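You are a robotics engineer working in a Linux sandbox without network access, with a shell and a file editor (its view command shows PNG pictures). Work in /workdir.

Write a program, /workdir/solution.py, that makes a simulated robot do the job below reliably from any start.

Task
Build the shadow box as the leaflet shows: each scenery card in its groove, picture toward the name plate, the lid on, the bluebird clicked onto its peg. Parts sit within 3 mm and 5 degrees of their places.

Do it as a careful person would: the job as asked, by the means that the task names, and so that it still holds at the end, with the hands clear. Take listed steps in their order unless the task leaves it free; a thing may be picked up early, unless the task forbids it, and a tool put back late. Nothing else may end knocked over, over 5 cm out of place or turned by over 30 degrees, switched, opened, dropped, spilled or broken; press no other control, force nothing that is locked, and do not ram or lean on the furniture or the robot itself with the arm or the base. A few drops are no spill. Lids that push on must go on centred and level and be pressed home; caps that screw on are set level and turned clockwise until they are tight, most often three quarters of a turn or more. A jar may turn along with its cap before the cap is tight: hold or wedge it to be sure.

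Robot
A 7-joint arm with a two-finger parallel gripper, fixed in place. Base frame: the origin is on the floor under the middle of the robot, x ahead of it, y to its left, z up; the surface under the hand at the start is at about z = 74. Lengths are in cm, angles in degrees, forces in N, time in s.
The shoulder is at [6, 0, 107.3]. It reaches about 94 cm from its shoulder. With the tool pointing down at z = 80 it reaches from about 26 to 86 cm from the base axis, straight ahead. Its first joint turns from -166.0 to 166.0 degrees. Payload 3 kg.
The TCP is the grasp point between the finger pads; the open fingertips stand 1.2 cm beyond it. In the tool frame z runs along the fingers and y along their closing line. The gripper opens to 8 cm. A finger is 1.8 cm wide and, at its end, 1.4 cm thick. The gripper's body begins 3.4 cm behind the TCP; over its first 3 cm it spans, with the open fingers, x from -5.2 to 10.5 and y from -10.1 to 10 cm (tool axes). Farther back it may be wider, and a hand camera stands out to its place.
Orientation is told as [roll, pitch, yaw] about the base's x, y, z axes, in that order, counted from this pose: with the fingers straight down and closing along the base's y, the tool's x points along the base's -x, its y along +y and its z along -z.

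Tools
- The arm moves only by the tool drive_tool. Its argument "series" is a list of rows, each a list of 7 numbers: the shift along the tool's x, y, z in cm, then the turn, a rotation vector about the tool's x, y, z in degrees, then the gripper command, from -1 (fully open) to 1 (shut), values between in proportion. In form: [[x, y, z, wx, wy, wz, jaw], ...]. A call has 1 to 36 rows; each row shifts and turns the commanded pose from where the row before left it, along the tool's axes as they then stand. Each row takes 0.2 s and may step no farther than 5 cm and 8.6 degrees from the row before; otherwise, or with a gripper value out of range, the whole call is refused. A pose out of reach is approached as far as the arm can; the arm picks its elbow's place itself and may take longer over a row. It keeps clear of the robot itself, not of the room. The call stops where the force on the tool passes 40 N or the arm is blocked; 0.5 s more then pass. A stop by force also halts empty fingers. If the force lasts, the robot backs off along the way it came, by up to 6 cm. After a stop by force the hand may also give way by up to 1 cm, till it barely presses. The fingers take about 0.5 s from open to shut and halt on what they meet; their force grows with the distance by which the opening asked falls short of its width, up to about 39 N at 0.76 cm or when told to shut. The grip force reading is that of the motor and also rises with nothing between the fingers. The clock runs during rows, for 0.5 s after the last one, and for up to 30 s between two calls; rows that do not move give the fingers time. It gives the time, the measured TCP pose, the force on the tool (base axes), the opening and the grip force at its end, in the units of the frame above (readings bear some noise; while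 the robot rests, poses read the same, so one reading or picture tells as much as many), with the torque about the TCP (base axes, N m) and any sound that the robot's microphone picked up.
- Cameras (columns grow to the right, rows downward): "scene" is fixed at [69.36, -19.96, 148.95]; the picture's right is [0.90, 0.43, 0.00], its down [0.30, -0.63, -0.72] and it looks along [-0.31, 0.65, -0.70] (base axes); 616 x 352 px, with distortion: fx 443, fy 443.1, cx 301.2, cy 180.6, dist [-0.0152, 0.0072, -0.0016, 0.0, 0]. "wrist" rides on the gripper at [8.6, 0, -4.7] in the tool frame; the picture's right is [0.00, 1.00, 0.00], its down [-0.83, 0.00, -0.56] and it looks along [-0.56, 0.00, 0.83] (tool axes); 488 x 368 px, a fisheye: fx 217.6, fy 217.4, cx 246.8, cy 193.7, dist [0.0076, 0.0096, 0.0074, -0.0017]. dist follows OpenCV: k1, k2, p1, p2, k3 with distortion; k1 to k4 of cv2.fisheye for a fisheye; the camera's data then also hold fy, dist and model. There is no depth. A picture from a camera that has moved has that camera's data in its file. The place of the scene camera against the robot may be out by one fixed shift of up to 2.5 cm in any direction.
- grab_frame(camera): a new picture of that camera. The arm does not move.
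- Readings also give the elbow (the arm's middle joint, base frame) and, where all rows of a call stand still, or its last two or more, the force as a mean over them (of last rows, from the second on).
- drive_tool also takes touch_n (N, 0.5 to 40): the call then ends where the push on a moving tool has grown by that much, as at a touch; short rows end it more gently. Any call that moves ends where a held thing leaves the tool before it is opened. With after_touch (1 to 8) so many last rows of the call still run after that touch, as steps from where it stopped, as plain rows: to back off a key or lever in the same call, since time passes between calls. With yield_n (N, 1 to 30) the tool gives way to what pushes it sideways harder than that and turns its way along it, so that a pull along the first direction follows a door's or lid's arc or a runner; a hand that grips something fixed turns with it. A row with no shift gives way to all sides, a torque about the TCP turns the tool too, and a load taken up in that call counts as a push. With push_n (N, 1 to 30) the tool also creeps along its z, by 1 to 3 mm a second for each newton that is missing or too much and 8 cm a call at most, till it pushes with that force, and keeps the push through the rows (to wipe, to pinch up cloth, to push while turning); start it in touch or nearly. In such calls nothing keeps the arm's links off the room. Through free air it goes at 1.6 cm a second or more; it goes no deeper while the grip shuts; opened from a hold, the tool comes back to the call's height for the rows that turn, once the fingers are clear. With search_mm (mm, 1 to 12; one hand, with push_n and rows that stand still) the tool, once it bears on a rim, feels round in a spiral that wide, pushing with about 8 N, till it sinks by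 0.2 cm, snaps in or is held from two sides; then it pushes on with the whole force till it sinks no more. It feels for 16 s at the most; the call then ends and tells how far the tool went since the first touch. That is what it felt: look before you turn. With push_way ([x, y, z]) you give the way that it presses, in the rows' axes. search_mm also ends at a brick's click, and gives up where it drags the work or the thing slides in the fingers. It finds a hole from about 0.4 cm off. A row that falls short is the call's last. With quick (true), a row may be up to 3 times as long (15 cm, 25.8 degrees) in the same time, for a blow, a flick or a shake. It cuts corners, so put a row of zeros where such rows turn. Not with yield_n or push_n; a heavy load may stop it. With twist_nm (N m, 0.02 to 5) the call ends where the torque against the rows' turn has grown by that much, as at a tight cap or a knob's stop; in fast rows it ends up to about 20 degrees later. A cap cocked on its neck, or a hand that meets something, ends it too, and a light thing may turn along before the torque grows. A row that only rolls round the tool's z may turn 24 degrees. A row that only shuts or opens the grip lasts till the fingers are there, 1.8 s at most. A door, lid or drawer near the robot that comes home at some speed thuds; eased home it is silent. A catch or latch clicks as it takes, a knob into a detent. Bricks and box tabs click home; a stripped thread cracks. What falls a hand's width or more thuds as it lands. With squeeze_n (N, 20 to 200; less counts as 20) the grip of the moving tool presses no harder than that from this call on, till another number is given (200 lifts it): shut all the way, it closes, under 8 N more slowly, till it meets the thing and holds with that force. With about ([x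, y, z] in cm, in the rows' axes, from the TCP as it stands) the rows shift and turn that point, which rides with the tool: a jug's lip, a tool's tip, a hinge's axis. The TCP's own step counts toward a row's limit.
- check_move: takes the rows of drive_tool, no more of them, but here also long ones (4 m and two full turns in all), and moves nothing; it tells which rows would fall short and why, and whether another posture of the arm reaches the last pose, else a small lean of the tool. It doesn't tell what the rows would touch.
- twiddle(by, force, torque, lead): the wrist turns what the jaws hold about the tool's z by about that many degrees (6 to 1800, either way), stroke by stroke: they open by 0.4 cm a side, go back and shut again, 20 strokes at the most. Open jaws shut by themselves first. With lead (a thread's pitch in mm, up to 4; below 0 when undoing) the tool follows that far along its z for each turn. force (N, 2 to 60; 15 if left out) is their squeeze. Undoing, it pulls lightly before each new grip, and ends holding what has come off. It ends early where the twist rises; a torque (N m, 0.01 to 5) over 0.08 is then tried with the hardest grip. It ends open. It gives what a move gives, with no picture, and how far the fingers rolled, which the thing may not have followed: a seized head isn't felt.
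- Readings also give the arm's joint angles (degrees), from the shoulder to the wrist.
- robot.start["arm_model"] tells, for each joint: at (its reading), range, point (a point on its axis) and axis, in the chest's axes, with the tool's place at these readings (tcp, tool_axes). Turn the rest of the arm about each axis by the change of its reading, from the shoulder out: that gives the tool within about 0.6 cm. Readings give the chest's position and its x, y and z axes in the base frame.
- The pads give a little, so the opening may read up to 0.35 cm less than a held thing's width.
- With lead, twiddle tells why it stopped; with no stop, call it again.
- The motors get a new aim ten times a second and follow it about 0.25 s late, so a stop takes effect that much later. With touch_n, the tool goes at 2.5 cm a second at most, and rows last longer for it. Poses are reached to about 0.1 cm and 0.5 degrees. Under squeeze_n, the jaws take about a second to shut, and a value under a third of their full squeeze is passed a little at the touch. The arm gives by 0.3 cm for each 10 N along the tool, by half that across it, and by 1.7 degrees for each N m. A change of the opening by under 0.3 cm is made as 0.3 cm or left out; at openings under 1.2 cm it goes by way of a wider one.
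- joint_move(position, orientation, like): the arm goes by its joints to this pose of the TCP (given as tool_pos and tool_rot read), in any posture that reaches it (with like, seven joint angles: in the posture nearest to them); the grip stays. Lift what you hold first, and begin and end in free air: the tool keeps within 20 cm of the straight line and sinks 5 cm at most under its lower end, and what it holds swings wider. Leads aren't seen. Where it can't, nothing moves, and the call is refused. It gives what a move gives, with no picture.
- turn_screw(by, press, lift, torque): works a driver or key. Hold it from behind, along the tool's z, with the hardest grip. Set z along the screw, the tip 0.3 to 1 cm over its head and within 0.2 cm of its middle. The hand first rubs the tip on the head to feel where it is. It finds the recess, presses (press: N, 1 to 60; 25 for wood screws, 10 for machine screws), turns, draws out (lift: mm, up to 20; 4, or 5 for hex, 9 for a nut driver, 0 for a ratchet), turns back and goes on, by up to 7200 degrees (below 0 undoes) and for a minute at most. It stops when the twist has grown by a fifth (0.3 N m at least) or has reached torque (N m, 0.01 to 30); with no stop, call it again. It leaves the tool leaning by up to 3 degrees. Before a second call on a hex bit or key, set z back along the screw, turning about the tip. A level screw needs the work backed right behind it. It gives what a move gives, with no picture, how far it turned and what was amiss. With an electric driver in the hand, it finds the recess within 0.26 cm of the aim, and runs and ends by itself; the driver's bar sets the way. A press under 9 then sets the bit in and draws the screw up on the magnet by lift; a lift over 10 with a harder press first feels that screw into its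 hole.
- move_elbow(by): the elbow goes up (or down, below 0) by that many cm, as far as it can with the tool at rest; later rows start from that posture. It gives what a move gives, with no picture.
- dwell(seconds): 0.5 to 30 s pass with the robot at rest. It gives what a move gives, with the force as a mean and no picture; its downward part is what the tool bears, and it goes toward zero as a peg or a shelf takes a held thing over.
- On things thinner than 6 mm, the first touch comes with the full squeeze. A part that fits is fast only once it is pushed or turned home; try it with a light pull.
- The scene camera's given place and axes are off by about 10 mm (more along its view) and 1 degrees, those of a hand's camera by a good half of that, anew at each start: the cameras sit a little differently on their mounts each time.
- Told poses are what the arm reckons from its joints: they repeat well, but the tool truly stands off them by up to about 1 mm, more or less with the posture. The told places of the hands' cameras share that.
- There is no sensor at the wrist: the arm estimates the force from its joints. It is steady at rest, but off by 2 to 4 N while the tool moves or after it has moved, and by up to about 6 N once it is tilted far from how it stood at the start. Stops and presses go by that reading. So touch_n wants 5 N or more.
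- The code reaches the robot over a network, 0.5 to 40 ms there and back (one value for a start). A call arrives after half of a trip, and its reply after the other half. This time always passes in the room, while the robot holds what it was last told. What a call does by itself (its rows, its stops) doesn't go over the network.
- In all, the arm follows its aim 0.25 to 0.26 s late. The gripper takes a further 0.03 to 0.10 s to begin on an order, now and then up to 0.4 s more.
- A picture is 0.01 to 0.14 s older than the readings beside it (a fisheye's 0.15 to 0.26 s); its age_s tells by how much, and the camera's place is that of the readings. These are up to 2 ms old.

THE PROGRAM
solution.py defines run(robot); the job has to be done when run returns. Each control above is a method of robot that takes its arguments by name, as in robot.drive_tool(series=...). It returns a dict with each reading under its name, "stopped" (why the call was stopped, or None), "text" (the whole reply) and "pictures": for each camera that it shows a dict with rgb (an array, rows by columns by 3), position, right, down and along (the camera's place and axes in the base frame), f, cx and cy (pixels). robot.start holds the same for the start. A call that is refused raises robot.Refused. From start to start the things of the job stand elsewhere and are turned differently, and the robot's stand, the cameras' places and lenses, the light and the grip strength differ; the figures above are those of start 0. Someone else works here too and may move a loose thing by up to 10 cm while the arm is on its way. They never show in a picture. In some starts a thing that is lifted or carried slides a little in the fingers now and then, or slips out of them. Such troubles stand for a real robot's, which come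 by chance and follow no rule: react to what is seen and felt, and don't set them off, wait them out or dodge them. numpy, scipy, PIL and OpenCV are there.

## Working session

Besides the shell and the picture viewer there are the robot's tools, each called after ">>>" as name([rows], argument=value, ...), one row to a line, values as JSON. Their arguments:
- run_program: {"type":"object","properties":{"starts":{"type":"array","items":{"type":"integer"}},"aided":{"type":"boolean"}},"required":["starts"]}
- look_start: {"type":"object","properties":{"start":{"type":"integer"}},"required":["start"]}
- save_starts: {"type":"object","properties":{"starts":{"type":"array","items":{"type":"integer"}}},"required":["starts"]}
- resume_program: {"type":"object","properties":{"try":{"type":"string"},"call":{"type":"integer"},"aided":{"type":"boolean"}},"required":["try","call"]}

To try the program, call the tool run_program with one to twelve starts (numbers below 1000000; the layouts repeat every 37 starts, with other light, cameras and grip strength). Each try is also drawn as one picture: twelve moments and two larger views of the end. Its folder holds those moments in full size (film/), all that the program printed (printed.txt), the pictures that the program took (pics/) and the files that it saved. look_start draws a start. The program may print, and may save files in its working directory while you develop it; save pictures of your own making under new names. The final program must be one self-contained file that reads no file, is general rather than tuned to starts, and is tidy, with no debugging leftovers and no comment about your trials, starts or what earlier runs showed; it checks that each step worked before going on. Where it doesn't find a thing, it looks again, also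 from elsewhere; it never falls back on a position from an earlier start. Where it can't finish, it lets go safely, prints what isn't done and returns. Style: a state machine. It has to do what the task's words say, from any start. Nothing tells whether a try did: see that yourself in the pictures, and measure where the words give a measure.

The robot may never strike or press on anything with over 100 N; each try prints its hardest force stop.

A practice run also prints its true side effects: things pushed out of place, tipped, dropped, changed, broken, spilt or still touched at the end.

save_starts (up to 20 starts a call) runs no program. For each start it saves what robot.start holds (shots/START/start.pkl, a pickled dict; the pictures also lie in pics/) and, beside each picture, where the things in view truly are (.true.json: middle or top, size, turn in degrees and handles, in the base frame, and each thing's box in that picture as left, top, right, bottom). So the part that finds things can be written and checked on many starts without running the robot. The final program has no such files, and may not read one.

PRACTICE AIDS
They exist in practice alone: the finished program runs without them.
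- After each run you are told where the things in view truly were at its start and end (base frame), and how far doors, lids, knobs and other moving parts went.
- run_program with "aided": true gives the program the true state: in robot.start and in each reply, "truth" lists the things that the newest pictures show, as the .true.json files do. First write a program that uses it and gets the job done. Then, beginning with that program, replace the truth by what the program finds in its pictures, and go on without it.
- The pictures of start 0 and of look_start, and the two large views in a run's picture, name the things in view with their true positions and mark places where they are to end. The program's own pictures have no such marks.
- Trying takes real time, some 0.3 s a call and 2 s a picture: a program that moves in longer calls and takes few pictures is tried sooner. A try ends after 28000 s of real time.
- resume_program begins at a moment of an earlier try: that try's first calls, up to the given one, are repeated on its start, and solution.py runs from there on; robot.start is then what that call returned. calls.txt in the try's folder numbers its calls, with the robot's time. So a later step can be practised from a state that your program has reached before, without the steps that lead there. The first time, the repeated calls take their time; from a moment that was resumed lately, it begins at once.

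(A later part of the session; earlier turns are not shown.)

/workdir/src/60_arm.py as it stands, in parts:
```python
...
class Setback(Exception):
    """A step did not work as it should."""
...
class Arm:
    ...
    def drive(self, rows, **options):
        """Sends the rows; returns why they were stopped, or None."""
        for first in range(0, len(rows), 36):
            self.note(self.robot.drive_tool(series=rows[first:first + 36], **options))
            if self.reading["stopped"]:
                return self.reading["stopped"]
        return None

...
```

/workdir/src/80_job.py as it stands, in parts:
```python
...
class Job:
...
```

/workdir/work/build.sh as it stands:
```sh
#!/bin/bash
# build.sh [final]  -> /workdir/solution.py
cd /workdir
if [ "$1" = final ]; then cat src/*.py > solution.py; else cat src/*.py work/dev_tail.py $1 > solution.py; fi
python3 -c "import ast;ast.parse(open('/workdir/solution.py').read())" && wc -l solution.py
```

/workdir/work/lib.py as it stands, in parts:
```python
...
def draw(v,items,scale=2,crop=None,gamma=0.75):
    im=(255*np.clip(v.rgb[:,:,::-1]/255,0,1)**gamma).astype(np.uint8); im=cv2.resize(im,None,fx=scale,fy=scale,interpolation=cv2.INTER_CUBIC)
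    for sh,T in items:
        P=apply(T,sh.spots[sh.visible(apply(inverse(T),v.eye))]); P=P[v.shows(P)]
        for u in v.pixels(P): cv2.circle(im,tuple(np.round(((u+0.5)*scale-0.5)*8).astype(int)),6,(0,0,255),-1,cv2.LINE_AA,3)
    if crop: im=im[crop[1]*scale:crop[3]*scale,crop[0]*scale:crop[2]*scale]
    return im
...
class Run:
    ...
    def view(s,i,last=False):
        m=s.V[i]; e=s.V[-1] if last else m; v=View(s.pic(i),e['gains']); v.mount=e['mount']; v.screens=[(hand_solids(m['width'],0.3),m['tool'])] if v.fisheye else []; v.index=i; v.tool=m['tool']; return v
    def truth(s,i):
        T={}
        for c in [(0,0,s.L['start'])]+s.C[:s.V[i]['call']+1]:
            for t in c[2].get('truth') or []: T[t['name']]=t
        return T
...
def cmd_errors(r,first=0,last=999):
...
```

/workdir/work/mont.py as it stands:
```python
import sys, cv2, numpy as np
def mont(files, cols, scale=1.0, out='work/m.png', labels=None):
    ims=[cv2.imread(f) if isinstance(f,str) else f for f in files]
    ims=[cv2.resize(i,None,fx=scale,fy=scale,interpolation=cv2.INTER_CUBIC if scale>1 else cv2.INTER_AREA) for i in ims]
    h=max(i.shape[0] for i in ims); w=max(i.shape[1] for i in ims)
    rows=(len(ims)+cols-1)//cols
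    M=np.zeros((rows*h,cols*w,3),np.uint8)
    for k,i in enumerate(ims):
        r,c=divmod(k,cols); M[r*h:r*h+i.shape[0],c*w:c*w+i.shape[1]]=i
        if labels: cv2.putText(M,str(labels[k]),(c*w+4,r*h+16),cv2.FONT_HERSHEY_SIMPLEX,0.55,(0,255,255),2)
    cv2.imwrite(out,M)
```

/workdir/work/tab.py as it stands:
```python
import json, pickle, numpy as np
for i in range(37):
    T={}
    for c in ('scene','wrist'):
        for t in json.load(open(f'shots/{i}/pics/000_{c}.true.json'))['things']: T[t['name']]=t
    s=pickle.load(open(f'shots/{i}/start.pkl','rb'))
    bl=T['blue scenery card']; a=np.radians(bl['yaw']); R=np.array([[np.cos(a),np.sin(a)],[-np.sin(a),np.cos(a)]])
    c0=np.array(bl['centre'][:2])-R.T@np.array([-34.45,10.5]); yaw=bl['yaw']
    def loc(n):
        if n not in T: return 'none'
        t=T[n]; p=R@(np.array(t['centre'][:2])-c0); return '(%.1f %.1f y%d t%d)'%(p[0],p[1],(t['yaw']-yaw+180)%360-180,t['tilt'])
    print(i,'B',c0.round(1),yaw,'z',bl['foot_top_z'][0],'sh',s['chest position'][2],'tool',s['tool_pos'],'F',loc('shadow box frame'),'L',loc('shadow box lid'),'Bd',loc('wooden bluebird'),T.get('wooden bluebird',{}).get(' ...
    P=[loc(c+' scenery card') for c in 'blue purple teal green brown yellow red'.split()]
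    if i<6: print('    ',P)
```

```bash
cd /workdir; python3 work/tab.py; tail -40 runs/010_start35/printed.txt; python3 -c "
import sys; sys.path.insert(0,'work')
from lib import *
r=Run('010_start35'); n=len(r.V); print(n)
mont([draw(r.view(i,True),[],2) for i in (n-2,n-1)],2,1.0,'/workdir/work/a.png',['a','b'])
"
```

```text
0 B [41.  37.4] -45.0 z 74.9 sh 107.3 tool [32.9, 45.29, 106.62] F (0.1 0.6 y0 t0) L (22.6 5.8 y71 t0) Bd (20.1 -15.1 y92 t102) [74.1, 77.5] Lf (7.2 31.1 y10 t0)
     ['(-34.5 10.5 y0 t0)', '(-18.5 -3.5 y0 t0)', '(-34.5 -3.5 y0 t0)', '(-18.5 10.5 y0 t0)', '(-18.5 -10.7 y0 t2)', '(-34.5 3.5 y0 t0)', '(-18.5 3.3 y0 t3)']
1 B [37.4 48.5] -44.0 z 74.9 sh 107.3 tool [-6.17, 48.18, 112.91] F (0.5 8.5 y-91 t0) L (21.0 1.9 y0 t0) Bd (38.5 -14.1 y-179 t99) [74.5, 77.3] Lf none
     ['(-34.5 10.5 y0 t0)', '(-18.5 -3.6 y0 t0)', '(-34.5 -3.6 y0 t0)', '(-18.5 10.5 y0 t0)', '(-18.5 -10.6 y0 t2)', '(-34.5 3.5 y0 t0)', '(-18.5 3.3 y0 t3)']
2 B [39.1 45.4] -48.0 z 74.9 sh 107.3 tool [14.65, 48.59, 110.48] F (0.2 6.4 y103 t0) L (21.1 2.1 y0 t0) Bd (38.3 1.8 y-66 t99) [74.5, 77.3] Lf none
     ['(-34.5 10.5 y0 t0)', '(-18.4 -3.4 y0 t0)', '(-34.5 -3.5 y0 t0)', '(-18.5 10.6 y0 t0)', '(-18.5 -10.6 y0 t2)', '(-34.4 3.6 y0 t0)', '(-18.4 3.3 y0 t3)']
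3 B [45.3 46.2] -45.0 z 74.9 sh 107.3 tool [37.55, 32.27, 102.31] F (6.2 -4.7 y5 t0) L (26.3 -11.3 y-89 t0) Bd (40.6 -1.9 y-145 t99) [74.5, 77.3] Lf none
     ['(-34.5 10.5 y0 t0)', '(-18.5 -3.5 y0 t0)', '(-34.5 -3.5 y0 t0)', '(-18.4 10.4 y0 t0)', '(-18.5 -10.7 y0 t2)', '(-34.4 3.5 y0 t0)', '(-18.5 3.3 y0 t3)']
4 B [33.9 47.9] -44.0 z 74.9 sh 107.31 tool [49.09, 20.09, 106.34] F (0.0 0.7 y0 t0) L (20.4 -1.6 y102 t0) Bd (42.7 -0.9 y40 t112) [73.4, 77.9] Lf none
     ['(-34.5 10.5 y0 t0)', '(-18.5 -3.4 y0 t0)', '(-34.4 -3.5 y0 t0)', '(-18.5 10.6 y0 t0)', '(-18.4 -10.6 y0 t2)', '(-34.5 3.5 y0 t0)', '(-18.5 3.4 y0 t3)']
5 B [47.2 44.8] -47.0 z 74.9 sh 107.27 tool [40.5, 38.7, 102.7] F (1.8 -8.1 y-175 t0) L (22.3 4.1 y2 t0) Bd (39.7 -4.9 y149 t100) [74.4, 77.3] Lf (-4.5 30.8 y4 t0)
     ['(-34.5 10.5 y0 t0)', '(-18.5 -3.7 y0 t0)', '(-34.5 -3.5 y0 t0)', '(-18.5 10.4 y0 t0)', '(-18.6 -10.7 y0 t2)', '(-34.4 3.5 y0 t0)', '(-18.5 3.1 y0 t3)']
6 B [63.6 -2.4] -92.0 z 74.9 sh 107.31 tool [42.67, 22.6, 103.36] F (1.5 -4.3 y15 t0) L (22.2 -2.7 y-175 t0) Bd (35.9 -8.8 y108 t99) [74.5, 77.3] Lf none
7 B [42.7 41.6] -45.0 z 74.9 sh 107.3 tool [8.13, 46.02, 111.54] F (0.1 0.7 y0 t0) L (19.8 -1.0 y1 t0) Bd (33.9 -10.1 y-93 t99) [74.5, 77.3] Lf none
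8 B [34.  50.4] -47.0 z 74.9 sh 107.31 tool [20.91, 35.99, 109.02] F (-0.1 0.3 y0 t0) L (20.2 -2.3 y-11 t0) Bd (38.9 -1.4 y-170 t99) [74.5, 77.3] Lf none
9 B [27.8 52.4] -45.0 z 74.9 sh 107.3 tool [40.48, 37.53, 102.31] F (-0.0 0.4 y0 t0) L (21.0 1.7 y0 t0) Bd (16.9 -16.4 y-28 t116) [73.5, 77.7] Lf (8.3 29.9 y-5 t0)
10 B [50.2 49.1] -47.0 z 74.9 sh 107.32 tool [19.62, 40.18, 112.44] F (-0.8 -1.3 y173 t0) L (29.0 7.8 y-80 t0) Bd (12.7 -5.4 y154 t99) [74.5, 77.3] Lf none
11 B [51.5 48.5] -45.0 z 74.9 sh 107.28 tool [42.35, 22.75, 107.34] F (0.1 0.5 y0 t0) L (18.7 3.9 y-7 t0) Bd (30.1 -12.5 y111 t99) [74.5, 77.3] Lf none
12 B [48. 38.] -45.0 z 74.9 sh 107.31 tool [46.91, 27.96, 109.21] F (11.2 -3.2 y96 t0) L (42.2 1.4 y-146 t4) Bd (24.2 -16.4 y-70 t103) [73.5, 77.6] Lf none
13 B [42.9 52.6] -45.0 z 74.9 sh 107.3 tool [25.48, 46.38, 105.77] F (-0.2 4.6 y-11 t0) L (22.0 -5.5 y-103 t0) Bd (38.7 5.4 y95 t99) [74.5, 77.3] Lf none
14 B [63.4 -0.5] -89.0 z 74.9 sh 107.31 tool [46.8, 26.09, 106.49] F (0.8 -4.2 y83 t0) L (21.0 1.6 y0 t0) Bd (39.3 -3.0 y34 t99) [74.5, 77.3] Lf none
15 B [39.5 38.3] -47.0 z 74.9 sh 107.31 tool [34.65, 37.92, 104.56] F (0.1 0.6 y0 t0) L (21.4 -3.4 y171 t0) Bd (34.6 -7.7 y105 t99) [74.5, 77.3] Lf (-10.3 31.4 y3 t0)
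16 B [33.6 51.5] -42.0 z 74.9 sh 107.32 tool [42.83, 18.2, 109.0] F (3.4 -9.9 y-5 t0) L (22.6 3.2 y-5 t0) Bd (21.0 -12.8 y136 t99) [74.5, 77.3] Lf none
17 B [37.1 39. ] -44.0 z 74.9 sh 107.31 tool [0.45, 51.19, 105.38] F (-0.2 -8.6 y-8 t0) L (28.8 -4.2 y-23 t0) Bd (11.4 -14.3 y89 t101) [74.2, 77.5] Lf none
18 B [38.9 39.1] -45.0 z 74.9 sh 107.28 tool [18.93, 42.02, 108.17] F (-2.3 -0.4 y179 t0) L (24.2 -11.0 y83 t0) Bd (10.5 -14.7 y48 t102) [74.1, 77.6] Lf none
19 B [42.2 35.5] -44.0 z 74.9 sh 107.3 tool [8.47, 49.27, 105.21] F (0.0 0.7 y0 t0) L (17.3 -9.4 y-180 t0) Bd (32.3 -0.2 y-64 t99) [74.5, 77.3] Lf none
20 B [42.8 42. ] -45.0 z 74.9 sh 107.3 tool [48.31, 19.77, 109.5] F (0.1 0.6 y0 t0) L (20.4 6.0 y-159 t0) Bd (33.6 -14.5 y-5 t103) [74.3, 77.3] Lf none
21 B [41.  49.4] -44.0 z 74.9 sh 107.31 tool [35.56, 14.51, 112.09] F (-2.7 -0.4 y-178 t0) L (25.7 -2.1 y157 t0) Bd (40.6 -5.2 y67 t100) [74.5, 77.3] Lf none
22 B [47.7 42.5] -46.0 z 74.9 sh 107.29 tool [20.7, 46.66, 107.0] F (0.0 0.8 y0 t0) L (21.1 2.3 y0 t0) Bd (20.5 -11.9 y91 t99) [74.5, 77.3] Lf none
23 B [53.9 46.3] -46.0 z 74.9 sh 107.3 tool [47.0, 12.13, 102.88] F (1.7 4.3 y-14 t0) L (21.0 1.6 y0 t0) Bd (22.5 -13.3 y147 t99) [74.5, 77.3] Lf none
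24 B [37.4 46. ] -47.0 z 74.9 sh 107.3 tool [8.33, 53.45, 109.27] F (0.0 0.5 y0 t0) L (21.0 1.8 y0 t0) Bd (20.3 -13.1 y-153 t99) [74.5, 77.3] Lf none
25 B [40.5 36.4] -42.0 z 74.9 sh 107.29 tool [20.91, 39.89, 109.3] F (1.4 -8.4 y-15 t0) L (21.0 2.1 y0 t0) Bd (29.2 -14.0 y-134 t99) [74.5, 77.3] Lf none
26 B [27.7 50.3] -44.0 z 74.9 sh 107.3 tool [15.03, 48.18, 105.39] F (0.0 0.6 y0 t0) L (21.0 1.9 y0 t0) Bd (31.5 5.8 y-84 t99) [74.5, 77.3] Lf none
27 B [40.5 50. ] -45.0 z 74.9 sh 107.3 tool [21.42, 32.23, 104.13] F (0.2 0.9 y0 t0) L (23.3 7.3 y-77 t0) Bd (19.4 -10.7 y-164 t99) [74.5, 77.3] Lf none
28 B [41.8 34.9] -42.0 z 74.9 sh 107.3 tool [36.17, 32.37, 104.05] F (2.0 -0.2 y-86 t0) L (26.8 5.0 y121 t0) Bd (38.5 -14.1 y112 t99) [74.4, 77.3] Lf (2.2 29.6 y-4 t0)
29 B [56.3 45.2] -44.0 z 74.9 sh 107.3 tool [37.42, 21.48, 111.17] F (-1.9 -3.4 y-173 t0) L (21.0 1.6 y0 t0) Bd (32.1 -16.3 y3 t125) [73.5, 77.6] Lf none
30 B [44.9 41.2] -45.0 z 74.9 sh 107.28 tool [37.44, 30.89, 110.67] F (-0.0 0.5 y0 t0) L (19.4 0.8 y175 t0) Bd (15.5 -16.8 y174 t80) [74.0, 76.8] Lf none
31 B [52.9 44.1] -47.0 z 74.9 sh 107.32 tool [47.46, -0.1, 106.76] F (1.9 -4.6 y-89 t0) L (28.3 -4.8 y-178 t0) Bd (41.3 -9.0 y55 t101) [74.1, 77.6] Lf none
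32 B [47.5 42.7] -48.0 z 74.9 sh 107.3 tool [47.68, 8.98, 106.28] F (0.6 -0.1 y-76 t0) L (21.1 2.2 y0 t0) Bd (26.3 -12.6 y-99 t99) [74.5, 77.3] Lf none
33 B [39.  49.7] -45.0 z 74.9 sh 107.31 tool [43.45, 21.74, 102.47] F (0.7 -8.0 y-14 t0) L (21.1 2.3 y0 t0) Bd (23.7 -10.1 y170 t99) [74.5, 77.3] Lf none
34 B [51.9 39.1] -43.0 z 74.9 sh 107.3 tool [1.21, 44.52, 107.06] F (-1.9 1.6 y173 t0) L (19.5 6.4 y167 t0) Bd (36.9 -11.8 y14 t99) [74.5, 77.3] Lf none
35 B [41.5 31.7] -45.0 z 74.9 sh 107.3 tool [37.66, 30.56, 107.43] F (0.1 0.6 y0 t0) L (21.0 2.0 y0 t0) Bd (38.9 -7.8 y86 t99) [74.5, 77.3] Lf none
36 B [37.1 47.4] -43.0 z 74.9 sh 107.31 tool [7.06, 38.69, 103.09] F (1.2 -3.2 y98 t0) L (21.8 3.8 y-5 t0) Bd (26.1 -13.5 y-78 t99) [74.5, 77.3] Lf none
  fit FRAME v[35] fit_frame<track_frame<slot_card at [42.65 32.66 74.87] yaw -45.07 lean 0.02 moved [ 0.   -0.   -0.01 -0.01 -0.    0.01] score 0.81 n 1326
  fit ? v[35] fit_held_card<slot_card at [39.64 35.54 89.63] yaw -45.47 lean 0.19 moved [-0.    0.02 -0.   -0.06 -0.   -0.15] score 0.90 n 269
   held [-0.06  0.02 -0.1  -0.06  0.1  -0.15] 0.8996282527881041
#94 145s slot_card 5r  p[42.72, 32.62, 97.19] r[-0.1, 0.1, 135.2] F[-2.5, -0.6, -1.0] w0.14 q7 -93.4  
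  fit FRAME v[36] fit_frame<track_frame<slot_card at [42.61 32.62 74.87] yaw -45.10 lean 0.03 moved [ 0.   -0.   -0.01 -0.01 -0.01 -0.  ] score 0.88 n 1119
   hover [ 0.05  0.08 10.94  0.05 -0.24  0.16]
#96 148s feel<slot_card 10r {'touch_n': 6.0} p[42.65, 32.59, 95.38] r[-0.1, 0.1, 135.2] F[-1.1, -2.4, 1.5] w0.14 q7 -93.4  
   in [-0.01  0.04  9.13  0.04 -0.2   0.15]
#97 152s feel<slot_card 19r {'touch_n': 6.0} p[42.69, 32.6, 86.29] r[-0.2, 0.1, 135.2] F[-2.3, -0.2, 0.1] w0.14 q7 -95.0  
#98 153s grip<let_go<slot_card 4r {'squeeze_n': 200} p[42.69, 32.6, 86.29] r[-0.2, 0.1, 135.2] F[-2.3, -0.1, 0.2] w1.23 q7 -95.0  
#99 155s slot_card 7r  p[42.72, 32.58, 95.27] r[-0.1, 0.1, 135.2] F[0.6, -0.6, -2.0] w1.23 q7 -93.5  
#101 159s pick_card 14r  p[16.5, 32.72, 92.59] r[-0.2, -0.3, 135.0] F[-1.8, -1.6, -1.8] w7.98 q7 -68.2  
#103 160s pick_card 4r  p[19.43, 35.46, 91.54] r[0.1, 0.0, 134.5] F[-2.3, -0.8, -0.6] w7.98 q7 -68.4  
  fit brown v[38, 39] pick_card at [21.12 37.36 74.86] yaw -45.12 lean 2.27 moved [-0.1   0.07 -0.01  2.27 -0.    0.01] score 0.90 n 424
#105 162s take<pick_card 5r  p[21.08, 37.46, 87.53] r[0.2, 0.1, 135.1] F[-2.5, -1.0, -0.4] w2.45 q7 -67.5  
#106 163s feel<take<pick_card 6r {'touch_n': 6.0} p[21.14, 37.29, 84.59] r[0.2, 0.1, 135.1] F[-0.2, -1.0, -1.9] w2.45 q7 -65.9  
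#107 165s grip<take<pick_card 4r {'squeeze_n': 200} p[21.13, 37.29, 84.6] r[0.2, 0.1, 135.1] F[-0.4, -1.1, -1.4] w0.14 q7 -65.9  
#109 166s lift<pick_card 5r  p[21.13, 37.34, 86.58] r[0.2, 0.1, 135.1] F[-1.1, -0.2, -0.4] w0.14 q7 -67.2  
#110 168s lift<pick_card 6r  p[21.05, 37.2, 99.38] r[0.0, 0.0, 135.0] F[-0.3, -1.0, -1.2] w0.14 q7 -70.7  
#112 170s slot_card 8r  p[38.21, 33.73, 99.33] r[-0.1, 0.2, 134.7] F[0.8, -1.7, -0.6] w0.14 q7 -88.0  
  fit FRAME v[42] fit_frame<track_frame<slot_card at [42.67 32.67 74.86] yaw -45.10 lean 0.02 moved [-0.   -0.   -0.01 -0.01 -0.01  0.01] score 0.79 n 1260
  fit ? v[42] fit_held_card<slot_card at [38.2  33.79 89.56] yaw -45.53 lean 0.07 moved [-0.    0.01  0.   -0.08 -0.   -0.17] score 0.88 n 270
   held [-0.06  0.01  0.01 -0.08  0.14 -0.17] 0.8782473313396468
#114 172s slot_card 5r  p[40.93, 30.92, 97.03] r[-0.1, 0.2, 135.2] F[-0.4, -0.6, -0.2] w0.14 q7 -93.2  
  fit FRAME v[43] fit_frame<track_frame<slot_card at [42.66 32.66 74.88] yaw -45.09 lean 0.03 moved [ 0.   -0.   -0.01 -0.01 -0.02  0.01] score 0.86 n 1018
   hover [-0.05 -0.04 10.84 -0.    0.06  0.14]
#116 174s feel<slot_card 9r {'touch_n': 6.0} p[41.12, 30.97, 96.1] r[-0.1, 0.2, 135.2] F[-2.5, -0.3, 1.0] w0.14 q7 -93.3 stopped in row 8: the force on the tool changed by as much as was asked; the commanded pose now lies on the row's line, as far along as the tool got 
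Traceback (most recent call last):
  File "solution.py", line 1377, in run
    _run(rec)
    ~~~~^^^^^
  File "solution.py", line 1322, in run
    Job(robot).run()
    ~~~~~~~~~~~~~~^^
  File "solution.py", line 1318, in run
    state = state()
  File "solution.py", line 1147, in slot_card
    raise Setback("the card does not go in")
<run_path>.Setback: the card does not go in
cpu 9 s, calls 116, views 44
44
```

View /workdir/start0/pics/000_scene.png

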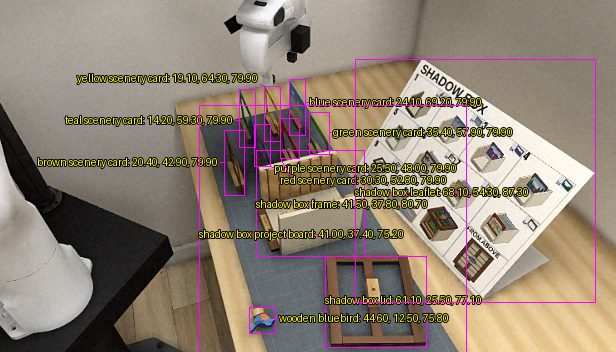

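View /workdir/work/a.png

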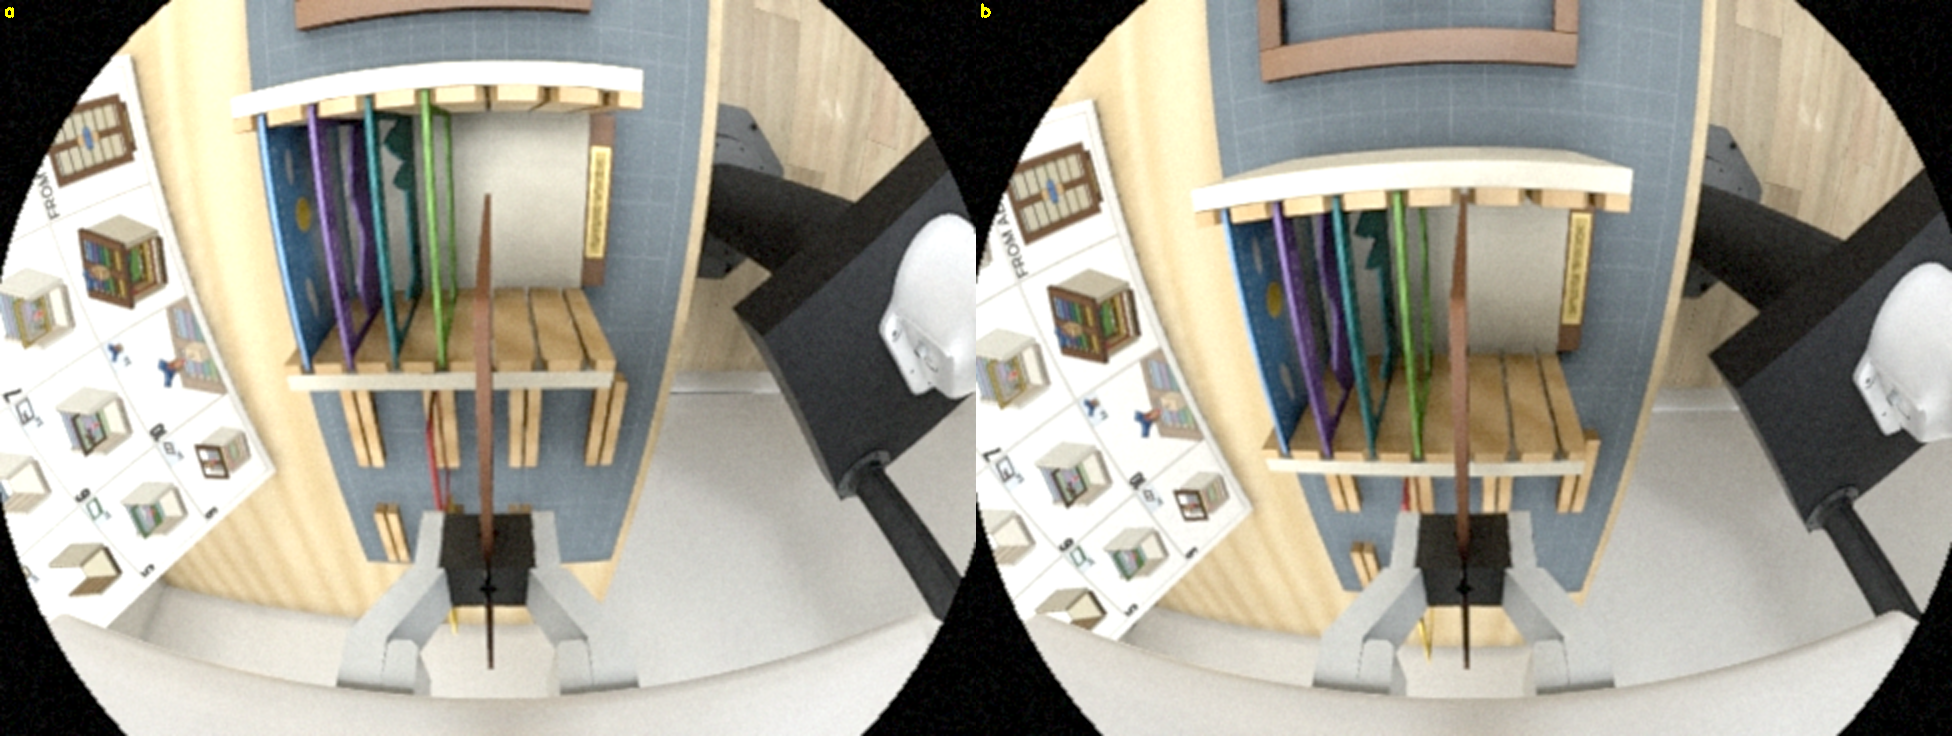

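```bash
cd /workdir; ls runs/010_start35 | head -20; tail -5 runs/010_start35/calls.txt | cut -c1-250; python3 -c "
import sys; sys.path.insert(0,'work')
from lib import *
r=Run('010_start35')
print(r.C[-1][2]['text']); print(r.C[-1][2].keys()); print(r.L['start']['arm_model'])
cmd_errors(r,60,120)
"; grep -E "hover|in \[|held \[" runs/010_start35/printed.txt
```

```text
calls.txt
film
film.png
log.pkl
pics
printed.txt
solution.py
112 170.2 s drive_tool
113 170.2 s grab_frame
114 171.8 s drive_tool
115 171.8 s grab_frame
116 174.0 s drive_tool
time_s: 174.0
tool_pos: [41.12, 30.97, 96.1]
tool_rot: [-0.1, 0.2, 135.2]
contact_force: [-2.5, -0.3, 1.0]
moment: [-0.06, -0.25, 0.02]
width: 0.14
grasp_force: 25.0
joint angles: [44.7, -4.3, -3.2, 141.6, -0.7, 42.5, -93.3]
elbow: [10.49, 3.79, 139.39]
joints allow a turn about the tool's z of: [210.0, -110.0]
chest position: [-0.01, -0.0, 107.3]
chest axes: [[1.0, 0.0, 0.0], [0.0, 1.0, 0.0], [0.0, 0.0, 1.0]]
stopped in row 8: the force on the tool changed by as much as was asked; the commanded pose now lies on the row's line, as far along as the tool got
dict_keys(['stopped', 'text', 'time_s', 'tool_pos', 'tool_rot', 'contact_force', 'moment', 'width', 'grasp_force', 'joint angles', 'elbow', "joints allow a turn about the tool's z of", 'chest position', 'chest axes', 'stopped in row 8', 'truth', 'pictures'])
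{'at': [42.62, -18.6, 1.32, 138.1, 0.41, 60.56, 43.72], 'range': [[-164.0, 164.0], [-99.0, 99.0], [-164.0, 164.0], [6.0, 174.0], [-164.0, 164.0], [-33.0, 179.0], [-209.0, 119.0]], 'point': [[6.0, 0.0, 0.0], [6.0, 0.0, 0.0], [-1.42, -6.82, 29.95], [4.21, -1.39, 32.58], [31.29, 24.52, 20.85], [31.29, 24.52, 20.85], [37.66, 30.58, 10.14]], 'axis': [[0.0, 0.0, 1.0], [-0.6771, 0.7359, 0.0], [-0.2347, -0.216, 0.9478], [-0.693, 0.7209, -0.0073], [0.63, 0.6005, -0.4925], [-0.6904, 0.7234, -0.0011], [-0.0001, -0.0015, -1.0]], 'slides': [False, False, False, False, False, False, False], 'tcp': [37.66, 30.56, 0.14], 'tool_axes': [[-1.0, 0.001, 0.0001], [0.001, 1.0, -0.0015], [-0.0001, -0.0015, -1.0]]}
61 pick_card              move [-34.57  16.12   2.69  -0.23  -0.19   0.4 ] err [ 0.1  -0.07 -0.   -0.08  0.2   0.16] [ 65.3   3.6  19.7 138.3  -2.   38.3 -48.2]
63 pick_card              move [ 0.   -3.96  1.03  0.03 -0.06 -0.15] err [ 0.13 -0.1   0.1  -0.11  0.26 -0.18] [ 69.3   9.4  12.9 132.5  -3.4  38.5 -50.5]
65 take<pick_card         move [-0.11 -2.55  3.82  0.05 -0.09  0.42] err [ 0.16 -0.06  0.01  0.04  0.06 -0.1 ] [ 68.7  16.7  11.8 129.   -5.9  34.5 -49.9]
66 feel<take<pick_card    move [0.03 0.02 3.08 0.   0.   0.  ] err [ 0.07 -0.06  0.01  0.04  0.06 -0.1 ] [ 69.1  20.7  11.2 128.8  -7.6  30.8 -48.6]
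67 grip<take<pick_card    move [0. 0. 0. 0. 0. 0.] err [ 0.06 -0.04  0.02  0.04  0.06 -0.2 ] [ 69.1  20.7  11.2 128.8  -7.6  30.8 -48.7]
69 lift<pick_card         move [-0.01 -0.   -2.    0.    0.    0.  ] err [ 0.11 -0.03 -0.03  0.04  0.06 -0.1 ] [ 68.5  18.1  12.  128.9  -6.7  33.2 -49.2]
70 lift<pick_card         move [ -0.04  -0.04 -12.57   0.     0.     0.  ] err [ 0.11 -0.09 -0.02  0.14  0.06 -0.1 ] [ 65.9   4.6  15.  125.4  -1.6  49.9 -52.9]
72 slot_card              move [30.35 -7.48 -0.13 -0.26 -0.04 -0.17] err [ 0.13 -0.07  0.02  0.3   0.09  0.07] [ 46.7  -0.2  -0.3 131.2   0.2  48.7 -88.4]
74 slot_card              move [ 4.09 -0.02  2.08 -0.08  0.06 -0.34] err [ 0.06 -0.06  0.01 -0.02  0.13  0.02] [ 44.2   2.   -2.3 132.    0.3  46.2 -93.3]
76 feel<slot_card         move [-0.02 -0.01  1.76  0.    0.    0.  ] err [ 0.09 -0.06  0.01  0.08  0.13  0.02] [ 44.1   3.7  -2.1 132.8   0.4  43.7 -93.4]
77 feel<slot_card         move [0.   0.02 9.05 0.   0.   0.  ] err [ 0.1  -0.14  0.07 -0.02  0.03  0.02] [ 47.2  14.7  -5.  134.5   2.8  31.  -95.1]
78 grip<let_go<slot_card  move [0. 0. 0. 0. 0. 0.] err [ 0.1  -0.14  0.07 -0.02  0.03  0.02] [ 47.2  14.7  -5.  134.5   2.7  31.  -95.1]
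79 slot_card              move [-0.03  0.03 -9.    0.    0.    0.  ] err [ 0.08 -0.06  0.05 -0.02  0.13  0.02] [ 46.7   3.8  -4.7 132.9   0.6  43.6 -93.5]
81 pick_card              move [-18.26  -0.25   2.79   0.2    0.11   0.2 ] err [ 0.13 -0.05  0.09 -0.01  0.02 -0.18] [ 55.6  10.2   6.2 129.1  -1.5  40.8 -72.2]
83 pick_card              move [-0.04 -4.02  0.99  0.07  0.11  0.18] err [ 0.14 -0.14  0.09  0.01  0.21 -0.26] [ 58.6  16.8   2.2 121.   -1.2  42.1 -73.4]
85 take<pick_card         move [-0.13 -2.42  3.98 -0.12 -0.19  0.28] err [ 0.11 -0.05  0.11 -0.07  0.   -0.24] [ 57.8  24.3   2.4 116.3  -1.2  39.5 -73.7]
86 feel<take<pick_card    move [ 0.05 -0.08  2.98  0.    0.    0.  ] err [ 0.16 -0.06  0.09 -0.07  0.   -0.24] [ 57.6  27.7   2.5 116.1  -1.6  36.3 -73.5]
87 grip<take<pick_card    move [0. 0. 0. 0. 0. 0.] err [ 0.16 -0.05  0.09 -0.07  0.   -0.24] [ 57.6  27.7   2.5 116.1  -1.6  36.3 -73.5]
89 lift<pick_card         move [-0.01  0.   -2.    0.    0.    0.  ] err [ 0.13 -0.03  0.13 -0.07  0.   -0.24] [ 57.3  25.5   2.8 116.2  -1.6  38.4 -73.5]
90 lift<pick_card         move [ -0.04   0.02 -12.69   0.     0.     0.  ] err [ 0.12 -0.04  0.09 -0.07  0.   -0.14] [ 55.7  13.7   4.6 112.6  -1.1  53.8 -73.8]
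92 slot_card              move [14.52  8.94 -0.13  0.1  -0.04 -0.21] err [ 0.09 -0.04  0.14 -0.17  0.04 -0.02] [ 46.6  -4.   -0.2 135.7   0.2  48.5 -88.3]
94 slot_card              move [ 4.22 -0.09  2.15  0.19  0.06 -0.4 ] err [ 0.07 -0.07  0.12 -0.16  0.27 -0.13] [ 44.1  -1.8  -2.5 136.7  -0.3  44.9 -93.4]
96 feel<slot_card         move [-0.06  0.09  1.79  0.    0.    0.  ] err [ 0.11 -0.07  0.14 -0.16  0.27 -0.13] [ 44.    0.   -2.4 137.7  -0.2  42.2 -93.4]
97 feel<slot_card         move [0.01 0.05 9.03 0.   0.   0.  ] err [ 0.14 -0.12  0.2  -0.06  0.27 -0.13] [ 47.5  11.7  -5.6 139.5   2.1  28.8 -95. ]
98 grip<let_go<slot_card  move [0. 0. 0. 0. 0. 0.] err [ 0.14 -0.12  0.2  -0.06  0.27 -0.13] [ 47.5  11.7  -5.6 139.5   2.1  28.8 -95. ]
99 slot_card              move [ 0.02 -0.03 -9.    0.    0.    0.  ] err [ 0.14 -0.13  0.22 -0.16  0.27 -0.13] [ 46.9   0.2  -5.3 137.7  -0.1  42.  -93.5]
101 pick_card              move [-18.65  18.4    2.61  -0.12  -0.14   0.32] err [ 0.13 -0.1   0.26  0.06  0.01 -0.25] [ 62.3 -21.2  11.4 165.4   7.5  35.3 -68.2]
103 pick_card              move [ 0.08 -4.    1.06 -0.18  0.34  0.14] err [ 0.17 -0.12  0.26 -0.06 -0.03  0.11] [ 59.2 -12.6  10.8 159.3   4.3  33.3 -68.4]
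105 take<pick_card         move [-0.19 -2.56  3.97  0.14 -0.03 -0.36] err [ 0.09 -0.14  0.3  -0.3   0.1  -0.13] [ 57.3  -1.7  10.9 155.5   0.7  26.3 -67.5]
106 feel<take<pick_card    move [0.09 0.03 2.98 0.   0.   0.  ] err [ 0.17 -0.08  0.26 -0.3   0.1  -0.13] [ 56.8   3.7  10.6 155.7  -1.9  20.9 -65.9]
107 grip<take<pick_card    move [0. 0. 0. 0. 0. 0.] err [ 0.16 -0.08  0.25 -0.3   0.1  -0.13] [ 56.9   3.7  10.6 155.7  -1.8  21.  -65.9]
109 lift<pick_card         move [ 0.    0.01 -2.    0.    0.    0.  ] err [ 0.12 -0.12  0.27 -0.3   0.1  -0.13] [ 56.8   0.   11.2 155.7   0.   24.6 -67.2]
110 lift<pick_card         move [  0.02   0.04 -12.7    0.     0.     0.  ] err [ 0.14 -0.04  0.18 -0.1   0.   -0.03] [ 57.4 -19.5  10.7 151.5   4.8  47.8 -70.7]
112 slot_card              move [14.52 -9.59  0.06  0.04  0.06  0.16] err [ 0.2  -0.14  0.18 -0.04  0.14  0.11] [ 47.1  -7.9  -0.7 140.2  -0.3  47.6 -88. ]
114 slot_card              move [ 3.99  0.    2.23 -0.    0.07 -0.43] err [ 0.12 -0.08  0.26 -0.04  0.07  0.04] [ 44.8  -5.5  -3.3 141.4  -0.7  44.  -93.2]
116 feel<slot_card         move [ 0.22 -0.25  1.19 -0.04  0.07  0.04] err [0. 0. 0. 0. 0. 0.] [ 44.7  -4.3  -3.2 141.6  -0.7  42.5 -93.3]
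   held [-0.09  0.05 -0.06  0.11  0.19 -0.29] 0.8608585445135262
   hover [ 0.03 -0.08 10.97 -0.2  -0.09 -0.14]
   in [-0.01  0.04  9.09 -0.19 -0.01 -0.16]
   held [-0.09  0.02 -0.04 -0.07  0.19 -0.17] 0.8897778745410598
   hover [ 0.06  0.03 10.91  0.17  0.09  0.25]
   in [-0.03  0.04  9.12  0.13  0.09  0.26]
   held [-0.05  0.01 -0.08 -0.1   0.1  -0.15] 0.8924416816752809
   hover [ 0.03 -0.   10.91 -0.29  0.    0.11]
   in [ 0.01  0.02  9.15 -0.2  -0.    0.12]
   held [-0.06  0.02 -0.1  -0.06  0.1  -0.15] 0.8996282527881041
   hover [ 0.05  0.08 10.94  0.05 -0.24  0.16]
   in [-0.01  0.04  9.13  0.04 -0.2   0.15]
   held [-0.06  0.01  0.01 -0.08  0.14 -0.17] 0.8782473313396468
   hover [-0.05 -0.04 10.84 -0.    0.06  0.14]
```

```bash
cd /workdir; python3 -c "
import sys; sys.path.insert(0,'work')
from lib import *
r=Run('010_start35')
for n in (74,76,77,94,96,97,112,114,116):
    o=r.C[n-1][2]; print(n,o['contact_force'],o['moment'],o['tool_pos'],o['tool_rot'])
print(np.array(r.C[115][1]['series']).round(3))
print(repr(r.V[43]['tool'].round(4)),r.V[43]['load'])
for t in r.truth(43).values(): print(t['name'],t['centre'],t.get('yaw'),t.get('tilt'))
"
cat > /tmp/probe.py <<'E'
import numpy as np
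def run(robot):
    rows=ROWS
    for k,row in enumerate(rows):
        o=robot.drive_tool(series=[row,[0]*6+[1],[0]*6+[1]])
        print(k,o['tool_pos'],o['tool_rot'],o['contact_force'],o['moment'],o['stopped'])
        if o['contact_force'][2]>12: break
    o=robot.grab_frame(camera='wrist')
    for t in o['truth']: print(t['name'],t['centre'],t.get('yaw'),t.get('tilt'))
E
python3 - <<'E'
import sys; sys.path.insert(0,'/workdir/work')
from lib import *
r=Run('010_start35')
rows=r.C[115][1]['series']
open('/workdir/solution.py','w').write('ROWS=%r\n'%rows+open('/tmp/probe.py').read())
E
```

```text
74 [-0.3, 0.2, -0.2] [-0.16, -0.14, 0.06] [44.23, 34.43, 97.16] [0.2, -0.1, 135.1]
76 [-1.3, 0.3, -1.7] [0.08, -0.27, -0.02] [44.23, 34.43, 95.41] [0.1, -0.1, 135.1]
77 [0.6, -0.1, -0.5] [-0.02, 0.11, 0.05] [44.23, 34.47, 86.29] [0.2, -0.2, 135.1]
94 [-2.5, -0.6, -1.0] [0.01, -0.32, -0.04] [42.72, 32.62, 97.19] [-0.1, 0.1, 135.2]
96 [-1.1, -2.4, 1.5] [0.36, -0.18, 0.02] [42.65, 32.59, 95.38] [-0.1, 0.1, 135.2]
97 [-2.3, -0.2, 0.1] [0.16, -0.36, 0.03] [42.69, 32.6, 86.29] [-0.2, 0.1, 135.2]
112 [0.8, -1.7, -0.6] [0.2, -0.03, -0.04] [38.21, 33.73, 99.33] [-0.1, 0.2, 134.7]
114 [-0.4, -0.6, -0.2] [0.03, -0.09, 0.06] [40.93, 30.92, 97.03] [-0.1, 0.2, 135.2]
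116 [-2.5, -0.3, 1.0] [-0.06, -0.25, 0.02] [41.12, 30.97, 96.1] [-0.1, 0.2, 135.2]
[[ 0.04 -0.04  0.19  0.    0.    0.    1.  ]
 [-0.    0.    0.19  0.    0.    0.    1.  ]
 [-0.    0.    0.19  0.    0.    0.    1.  ]
 [-0.    0.    0.19  0.    0.    0.    1.  ]
 [-0.    0.    0.19  0.    0.    0.    1.  ]
 [-0.    0.    0.19  0.    0.    0.    1.  ]
 [-0.    0.    0.19  0.    0.    0.    1.  ]
 [-0.    0.    0.19  0.    0.    0.    1.  ]
 [-0.    0.    0.19  0.    0.    0.    1.  ]]
array([[ 0.71, -0.7 ,  0.  , 40.96],
       [-0.7 , -0.71, -0.  , 30.88],
       [ 0.  , -0.  , -1.  , 97.  ],
       [ 0.  ,  0.  ,  0.  ,  1.  ]]) [array([[ 1.  ,  0.  ,  0.  , -0.14],
       [ 0.  , -1.  , -0.  , -0.01],
       [ 0.  ,  0.  , -1.  ,  9.73],
       [ 0.  ,  0.  ,  0.  ,  1.  ]])]
shadow box frame [42.0, 32.1, 80.7] -45.0 0
blue scenery card [47.8, 37.8, 81.5] -45.0 0
purple scenery card [46.0, 36.2, 81.5] -45.0 0
teal scenery card [44.3, 34.5, 81.5] -45.0 0
green scenery card [42.7, 32.7, 81.5] -45.0 0
brown scenery card [40.9, 31.0, 92.3] -45.0 0
yellow scenery card [19.6, 58.6, 79.9] -45.0 0
red scenery card [30.8, 47.1, 79.9] -45.0 3
shadow box lid [57.8, 18.3, 77.1] -45.0 0
wooden bluebird [63.5, -1.3, 75.9] 41.0 99
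shadow box project board [41.6, 31.7, 75.2] -45.0 0
shadow box leaflet [61.4, 60.3, 87.3] -40.0 0
```

>>> resume_program(try="010_start35", call=115, aided=true)

```text
start 35: the program ran to its end; ended at 182 s after 10 calls; force stops 0; side effects: scene branch is still touched; picture: runs/011_start35/film.png
truly, at the start (base frame, cm): shadow box frame middle [42.0, 32.1, 80.7], turned -45.0 degrees; blue scenery card middle [24.6, 63.5, 79.9], turned -45.0 degrees; purple scenery card middle [26.0, 42.3, 79.9], turned -45.0 degrees; teal scenery card middle [14.7, 53.6, 79.9], turned -45.0 degrees; green scenery card middle [35.9, 52.2, 79.9], turned -45.0 degrees; brown scenery card middle [20.9, 37.3, 79.9], turned -45.0 degrees; yellow scenery card middle [19.6, 58.6, 79.9], turned -45.0 degrees; red scenery card middle [30.8, 47.1, 79.9], turned -45.0 degrees; shadow box lid middle [57.8, 18.3, 77.1], turned -45.0 degrees; wooden bluebird middle [63.5, -1.3, 75.9], turned 41.0 degrees; shadow box project board middle [41.6, 31.7, 75.2], turned -45.0 degrees
truly, at the end (base frame, cm): shadow box frame middle [42.0, 32.1, 80.7], turned -45.0 degrees; blue scenery card middle [47.8, 37.8, 81.5], turned -45.0 degrees; purple scenery card middle [46.0, 36.2, 81.5], turned -45.0 degrees; teal scenery card middle [44.3, 34.5, 81.5], turned -45.0 degrees; green scenery card middle [42.7, 32.7, 81.5], turned -45.0 degrees; brown scenery card middle [41.0, 31.0, 90.7], turned -45.0 degrees; yellow scenery card middle [19.6, 58.6, 79.9], turned -45.0 degrees; red scenery card middle [30.8, 47.1, 79.9], turned -45.0 degrees; shadow box lid middle [57.8, 18.3, 77.1], turned -45.0 degrees; wooden bluebird middle [63.5, -1.3, 75.9], turned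 41.0 degrees; shadow box project board middle [41.6, 31.7, 75.2], turned -45.0 degrees; shadow box leaflet middle [61.4, 60.3, 87.3], turned -40.0 degrees
0 [41.07, 30.94, 96.88] [-0.1, 0.2, 135.2] [-0.9, -1.0, 0.3] [0.09, -0.16, 0.13] None
1 [41.04, 30.93, 96.7] [-0.1, 0.2, 135.2] [-0.9, -0.9, 0.8] [0.13, -0.22, -0.11] None
2 [41.05, 30.91, 96.5] [-0.1, 0.2, 135.2] [-1.0, -0.2, 0.8] [0.09, -0.12, 0.07] None
3 [41.06, 30.95, 96.27] [-0.1, 0.2, 135.2] [-1.5, -0.8, 0.1] [0.13, -0.14, 0.02] None
4 [41.07, 30.93, 96.14] [-0.1, 0.2, 135.2] [-1.9, -0.5, -0.3] [-0.01, -0.29, 0.21] None
5 [41.05, 30.94, 95.94] [-0.1, 0.2, 135.2] [-1.9, -0.5, 0.0] [0.09, -0.17, 0.1] None
6 [41.06, 30.93, 95.74] [-0.1, 0.2, 135.2] [-1.5, -0.3, -0.8] [0.06, -0.1, 0.05] None
7 [41.07, 30.93, 95.51] [-0.1, 0.2, 135.2] [-1.8, 0.4, -1.5] [-0.02, -0.28, 0.08] None
8 [41.07, 30.93, 95.4] [-0.1, 0.2, 135.2] [-1.4, 0.5, -1.3] [-0.07, -0.23, 0.04] None
shadow box frame [42.0, 32.1, 80.7] -45.0 0
blue scenery card [47.8, 37.8, 81.5] -45.0 0
purple scenery card [46.0, 36.2, 81.5] -45.0 0
teal scenery card [44.3, 34.5, 81.5] -45.0 0
green scenery card [42.7, 32.7, 81.5] -45.0 0
brown scenery card [41.0, 31.0, 90.7] -45.0 0
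yellow scenery card [19.6, 58.6, 79.9] -45.0 0
red scenery card [30.8, 47.1, 79.9] -45.0 3
shadow box lid [57.8, 18.3, 77.1] -45.0 0
wooden bluebird [63.5, -1.3, 75.9] 41.0 99
shadow box project board [41.6, 31.7, 75.2] -45.0 0
shadow box leaflet [61.4, 60.3, 87.3] -40.0 0
```

```bash
cd /workdir
cat > work/skip_cards.py <<'E'
_survey0 = Job.survey
def _survey(self):
    _survey0(self)
    return self.pick_lid
Job.survey = _survey
E
python3 - <<'E'
import re
p='/workdir/src/60_arm.py'; s=open(p).read()
s=s.replace('''            if self.reading["stopped"]:
                return self.reading["stopped"]
''','''            if "out of reach" in self.reading["text"]:
                raise Setback("a pose is out of reach")
            if self.reading["stopped"]:
                return self.reading["stopped"]
''')
open(p,'w').write(s)
E
work/build.sh work/skip_cards.py
```

```text
1391 solution.py
```

>>> run_program(starts=[35], aided=true)

```text
start 35: the program ran to its end; ended at 174 s after 80 calls; force stops 0; side effects: none; picture: runs/012_start35/film.png
truly, at the start (base frame, cm): shadow box frame middle [42.0, 32.1, 80.7], turned -45.0 degrees; blue scenery card middle [24.6, 63.5, 79.9], turned -45.0 degrees; purple scenery card middle [26.0, 42.3, 79.9], turned -45.0 degrees; teal scenery card middle [14.7, 53.6, 79.9], turned -45.0 degrees; green scenery card middle [35.9, 52.2, 79.9], turned -45.0 degrees; brown scenery card middle [20.9, 37.3, 79.9], turned -45.0 degrees; yellow scenery card middle [19.6, 58.6, 79.9], turned -45.0 degrees; red scenery card middle [30.8, 47.1, 79.9], turned -45.0 degrees; shadow box lid middle [57.8, 18.3, 77.1], turned -45.0 degrees; wooden bluebird middle [63.5, -1.3, 75.9], turned 41.0 degrees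; shadow box project board middle [41.6, 31.7, 75.2], turned -45.0 degrees
truly, at the end (base frame, cm): shadow box frame middle [41.6, 31.9, 80.7], turned -45.0 degrees; blue scenery card middle [24.6, 63.5, 79.9], turned -45.0 degrees; purple scenery card middle [26.0, 42.3, 79.9], turned -45.0 degrees; teal scenery card middle [14.7, 53.6, 79.9], turned -45.0 degrees; green scenery card middle [35.9, 52.2, 79.9], turned -45.0 degrees; brown scenery card middle [20.9, 37.2, 79.9], turned -45.0 degrees; yellow scenery card middle [19.6, 58.6, 79.9], turned -45.0 degrees; red scenery card middle [30.8, 47.1, 79.9], turned -45.0 degrees; shadow box lid middle [42.2, 32.5, 88.0], turned -45.0 degrees; wooden bluebird middle [42.2, 32.5, 91.1], turned -46.0 degrees; shadow box project board middle [41.6, 31.7, 75.2], turned -45.0 degrees; shadow box leaflet middle [61.4, 60.3, 87.3], turned -40.0 degrees
59.93, -1.16, 77.45] r[0.2, 0.2, 0.1] F[-3.4, -0.2, -2.6] w3.99 q7 -3.8  
#68 140s grip<take<pick_bird 4r {'squeeze_n': 200} p[59.94, -1.19, 77.48] r[-0.1, 0.1, -0.3] F[-3.0, 0.5, -2.4] w1.4 q7 -3.1  
#69 141s lift<pick_bird 5r  p[59.97, -1.19, 79.51] r[-0.1, 0.1, -0.3] F[-2.1, -1.8, -2.6] w1.4 q7 -2.9  
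#70 143s lift<pick_bird 8r  p[59.9, -1.2, 97.67] r[-0.1, 0.1, -0.3] F[-3.5, -0.2, -1.6] w1.4 q7 -1.2  
#71 148s peg_bird 20r  p[42.72, 32.6, 98.76] r[0.0, -0.2, -45.0] F[-1.1, -1.7, 0.6] w1.4 q7 85.6  
  fit LID v[24] peg_bird at [42.76 32.65 85.87] yaw -45.21 lean 0.06 moved [-0.   -0.01 -0.01  0.03  0.26 -0.04] score 0.84 n 554
  fit BIRD v[24] peg_bird at [42.71 32.63 96.27] yaw -44.82 lean 1.18 moved [-0.08 -0.02  0.04 -0.12 -0.82  0.02] score 0.59 n 103
#73 149s peg_bird 5r  p[42.68, 32.73, 94.28] r[0.0, 0.5, -45.5] F[1.9, -0.9, -0.9] w1.4 q7 87.1  
  fit LID v[25] peg_bird at [42.74 32.67 85.92] yaw -45.07 lean 0.07 moved [-0.02  0.    0.05  0.05 -0.12  0.14] score 0.83 n 498
  fit BIRD v[25] peg_bird at [42.6  32.81 91.86] yaw -45.50 lean 0.31 moved [-0.13 -0.02  0.06 -0.15 -0.63 -0.19] score 0.50 n 110
#75 153s feel<peg_bird 15r {'touch_n': 6.0} p[42.73, 32.69, 91.9] r[-0.1, 0.4, -45.5] F[-1.4, -1.2, -0.1] w1.4 q7 88.4 stopped in row 15: the force on the tool changed by as much as was asked; the commanded pose now lies on the row's line, as far along as the tool got [('heard', 'snap')]
   bird [ 0.04 -0.01 -0.05 -0.    0.3   0.18]
#76 170s peg_bird 10r {'push_n': 27, 'search_mm': 3} p[42.42, 32.36, 91.83] r[0.3, 0.2, -46.3] F[4.5, 3.8, 7.0] w1.4 q7 89.3  
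   bird [ 0.02 -0.46  0.02 -0.4   0.1   0.98] time_s: 170.2
tool_pos: [42.42, 32.36, 91.83]
tool_rot: [0.3, 0.2, -46.3]
contact_force: [4.5, 3.8, 7.0]
mean force: [-1.48, 0.01, 7.53]
moment: [-0.12, -0.02, 0.1]
width: 1.4
grasp_force: 24.1
joint angles: [21.4, 3.8, 20.1, 139.6, -1.9, 36.5, 89.3]
elbow: [14.1, 6.2, 138.3]
joints allow a turn about the tool's z of: [30.0, -300.0]
the tool went since the first touch: [-0.34, -0.34, -0.03]
chest position: [-0.01, 0.01, 107.3]
chest axes: [[1.0, 0.0, 0.0], [0.0, 1.0, -0.0001], [0.0, 0.0001, 1.0]]
#77 171s rise<peg_bird 3r  p[42.26, 32.29, 91.9] r[0.0, 0.4, -46.2] F[2.0, 1.6, 0.2] w1.4 q7 88.8  
#78 173s grip<let_go<peg_bird 4r {'squeeze_n': 200} p[42.24, 32.24, 91.97] r[0.0, 0.4, -45.7] F[-0.9, -0.7, 1.0] w3.99 q7 88.2  
#79 174s rise<peg_bird 5r  p[42.25, 32.25, 99.96] r[0.0, 0.4, -45.7] F[-0.7, 0.4, -1.4] w3.99 q7 85.0  
cpu 11 s, calls 80, views 27
```

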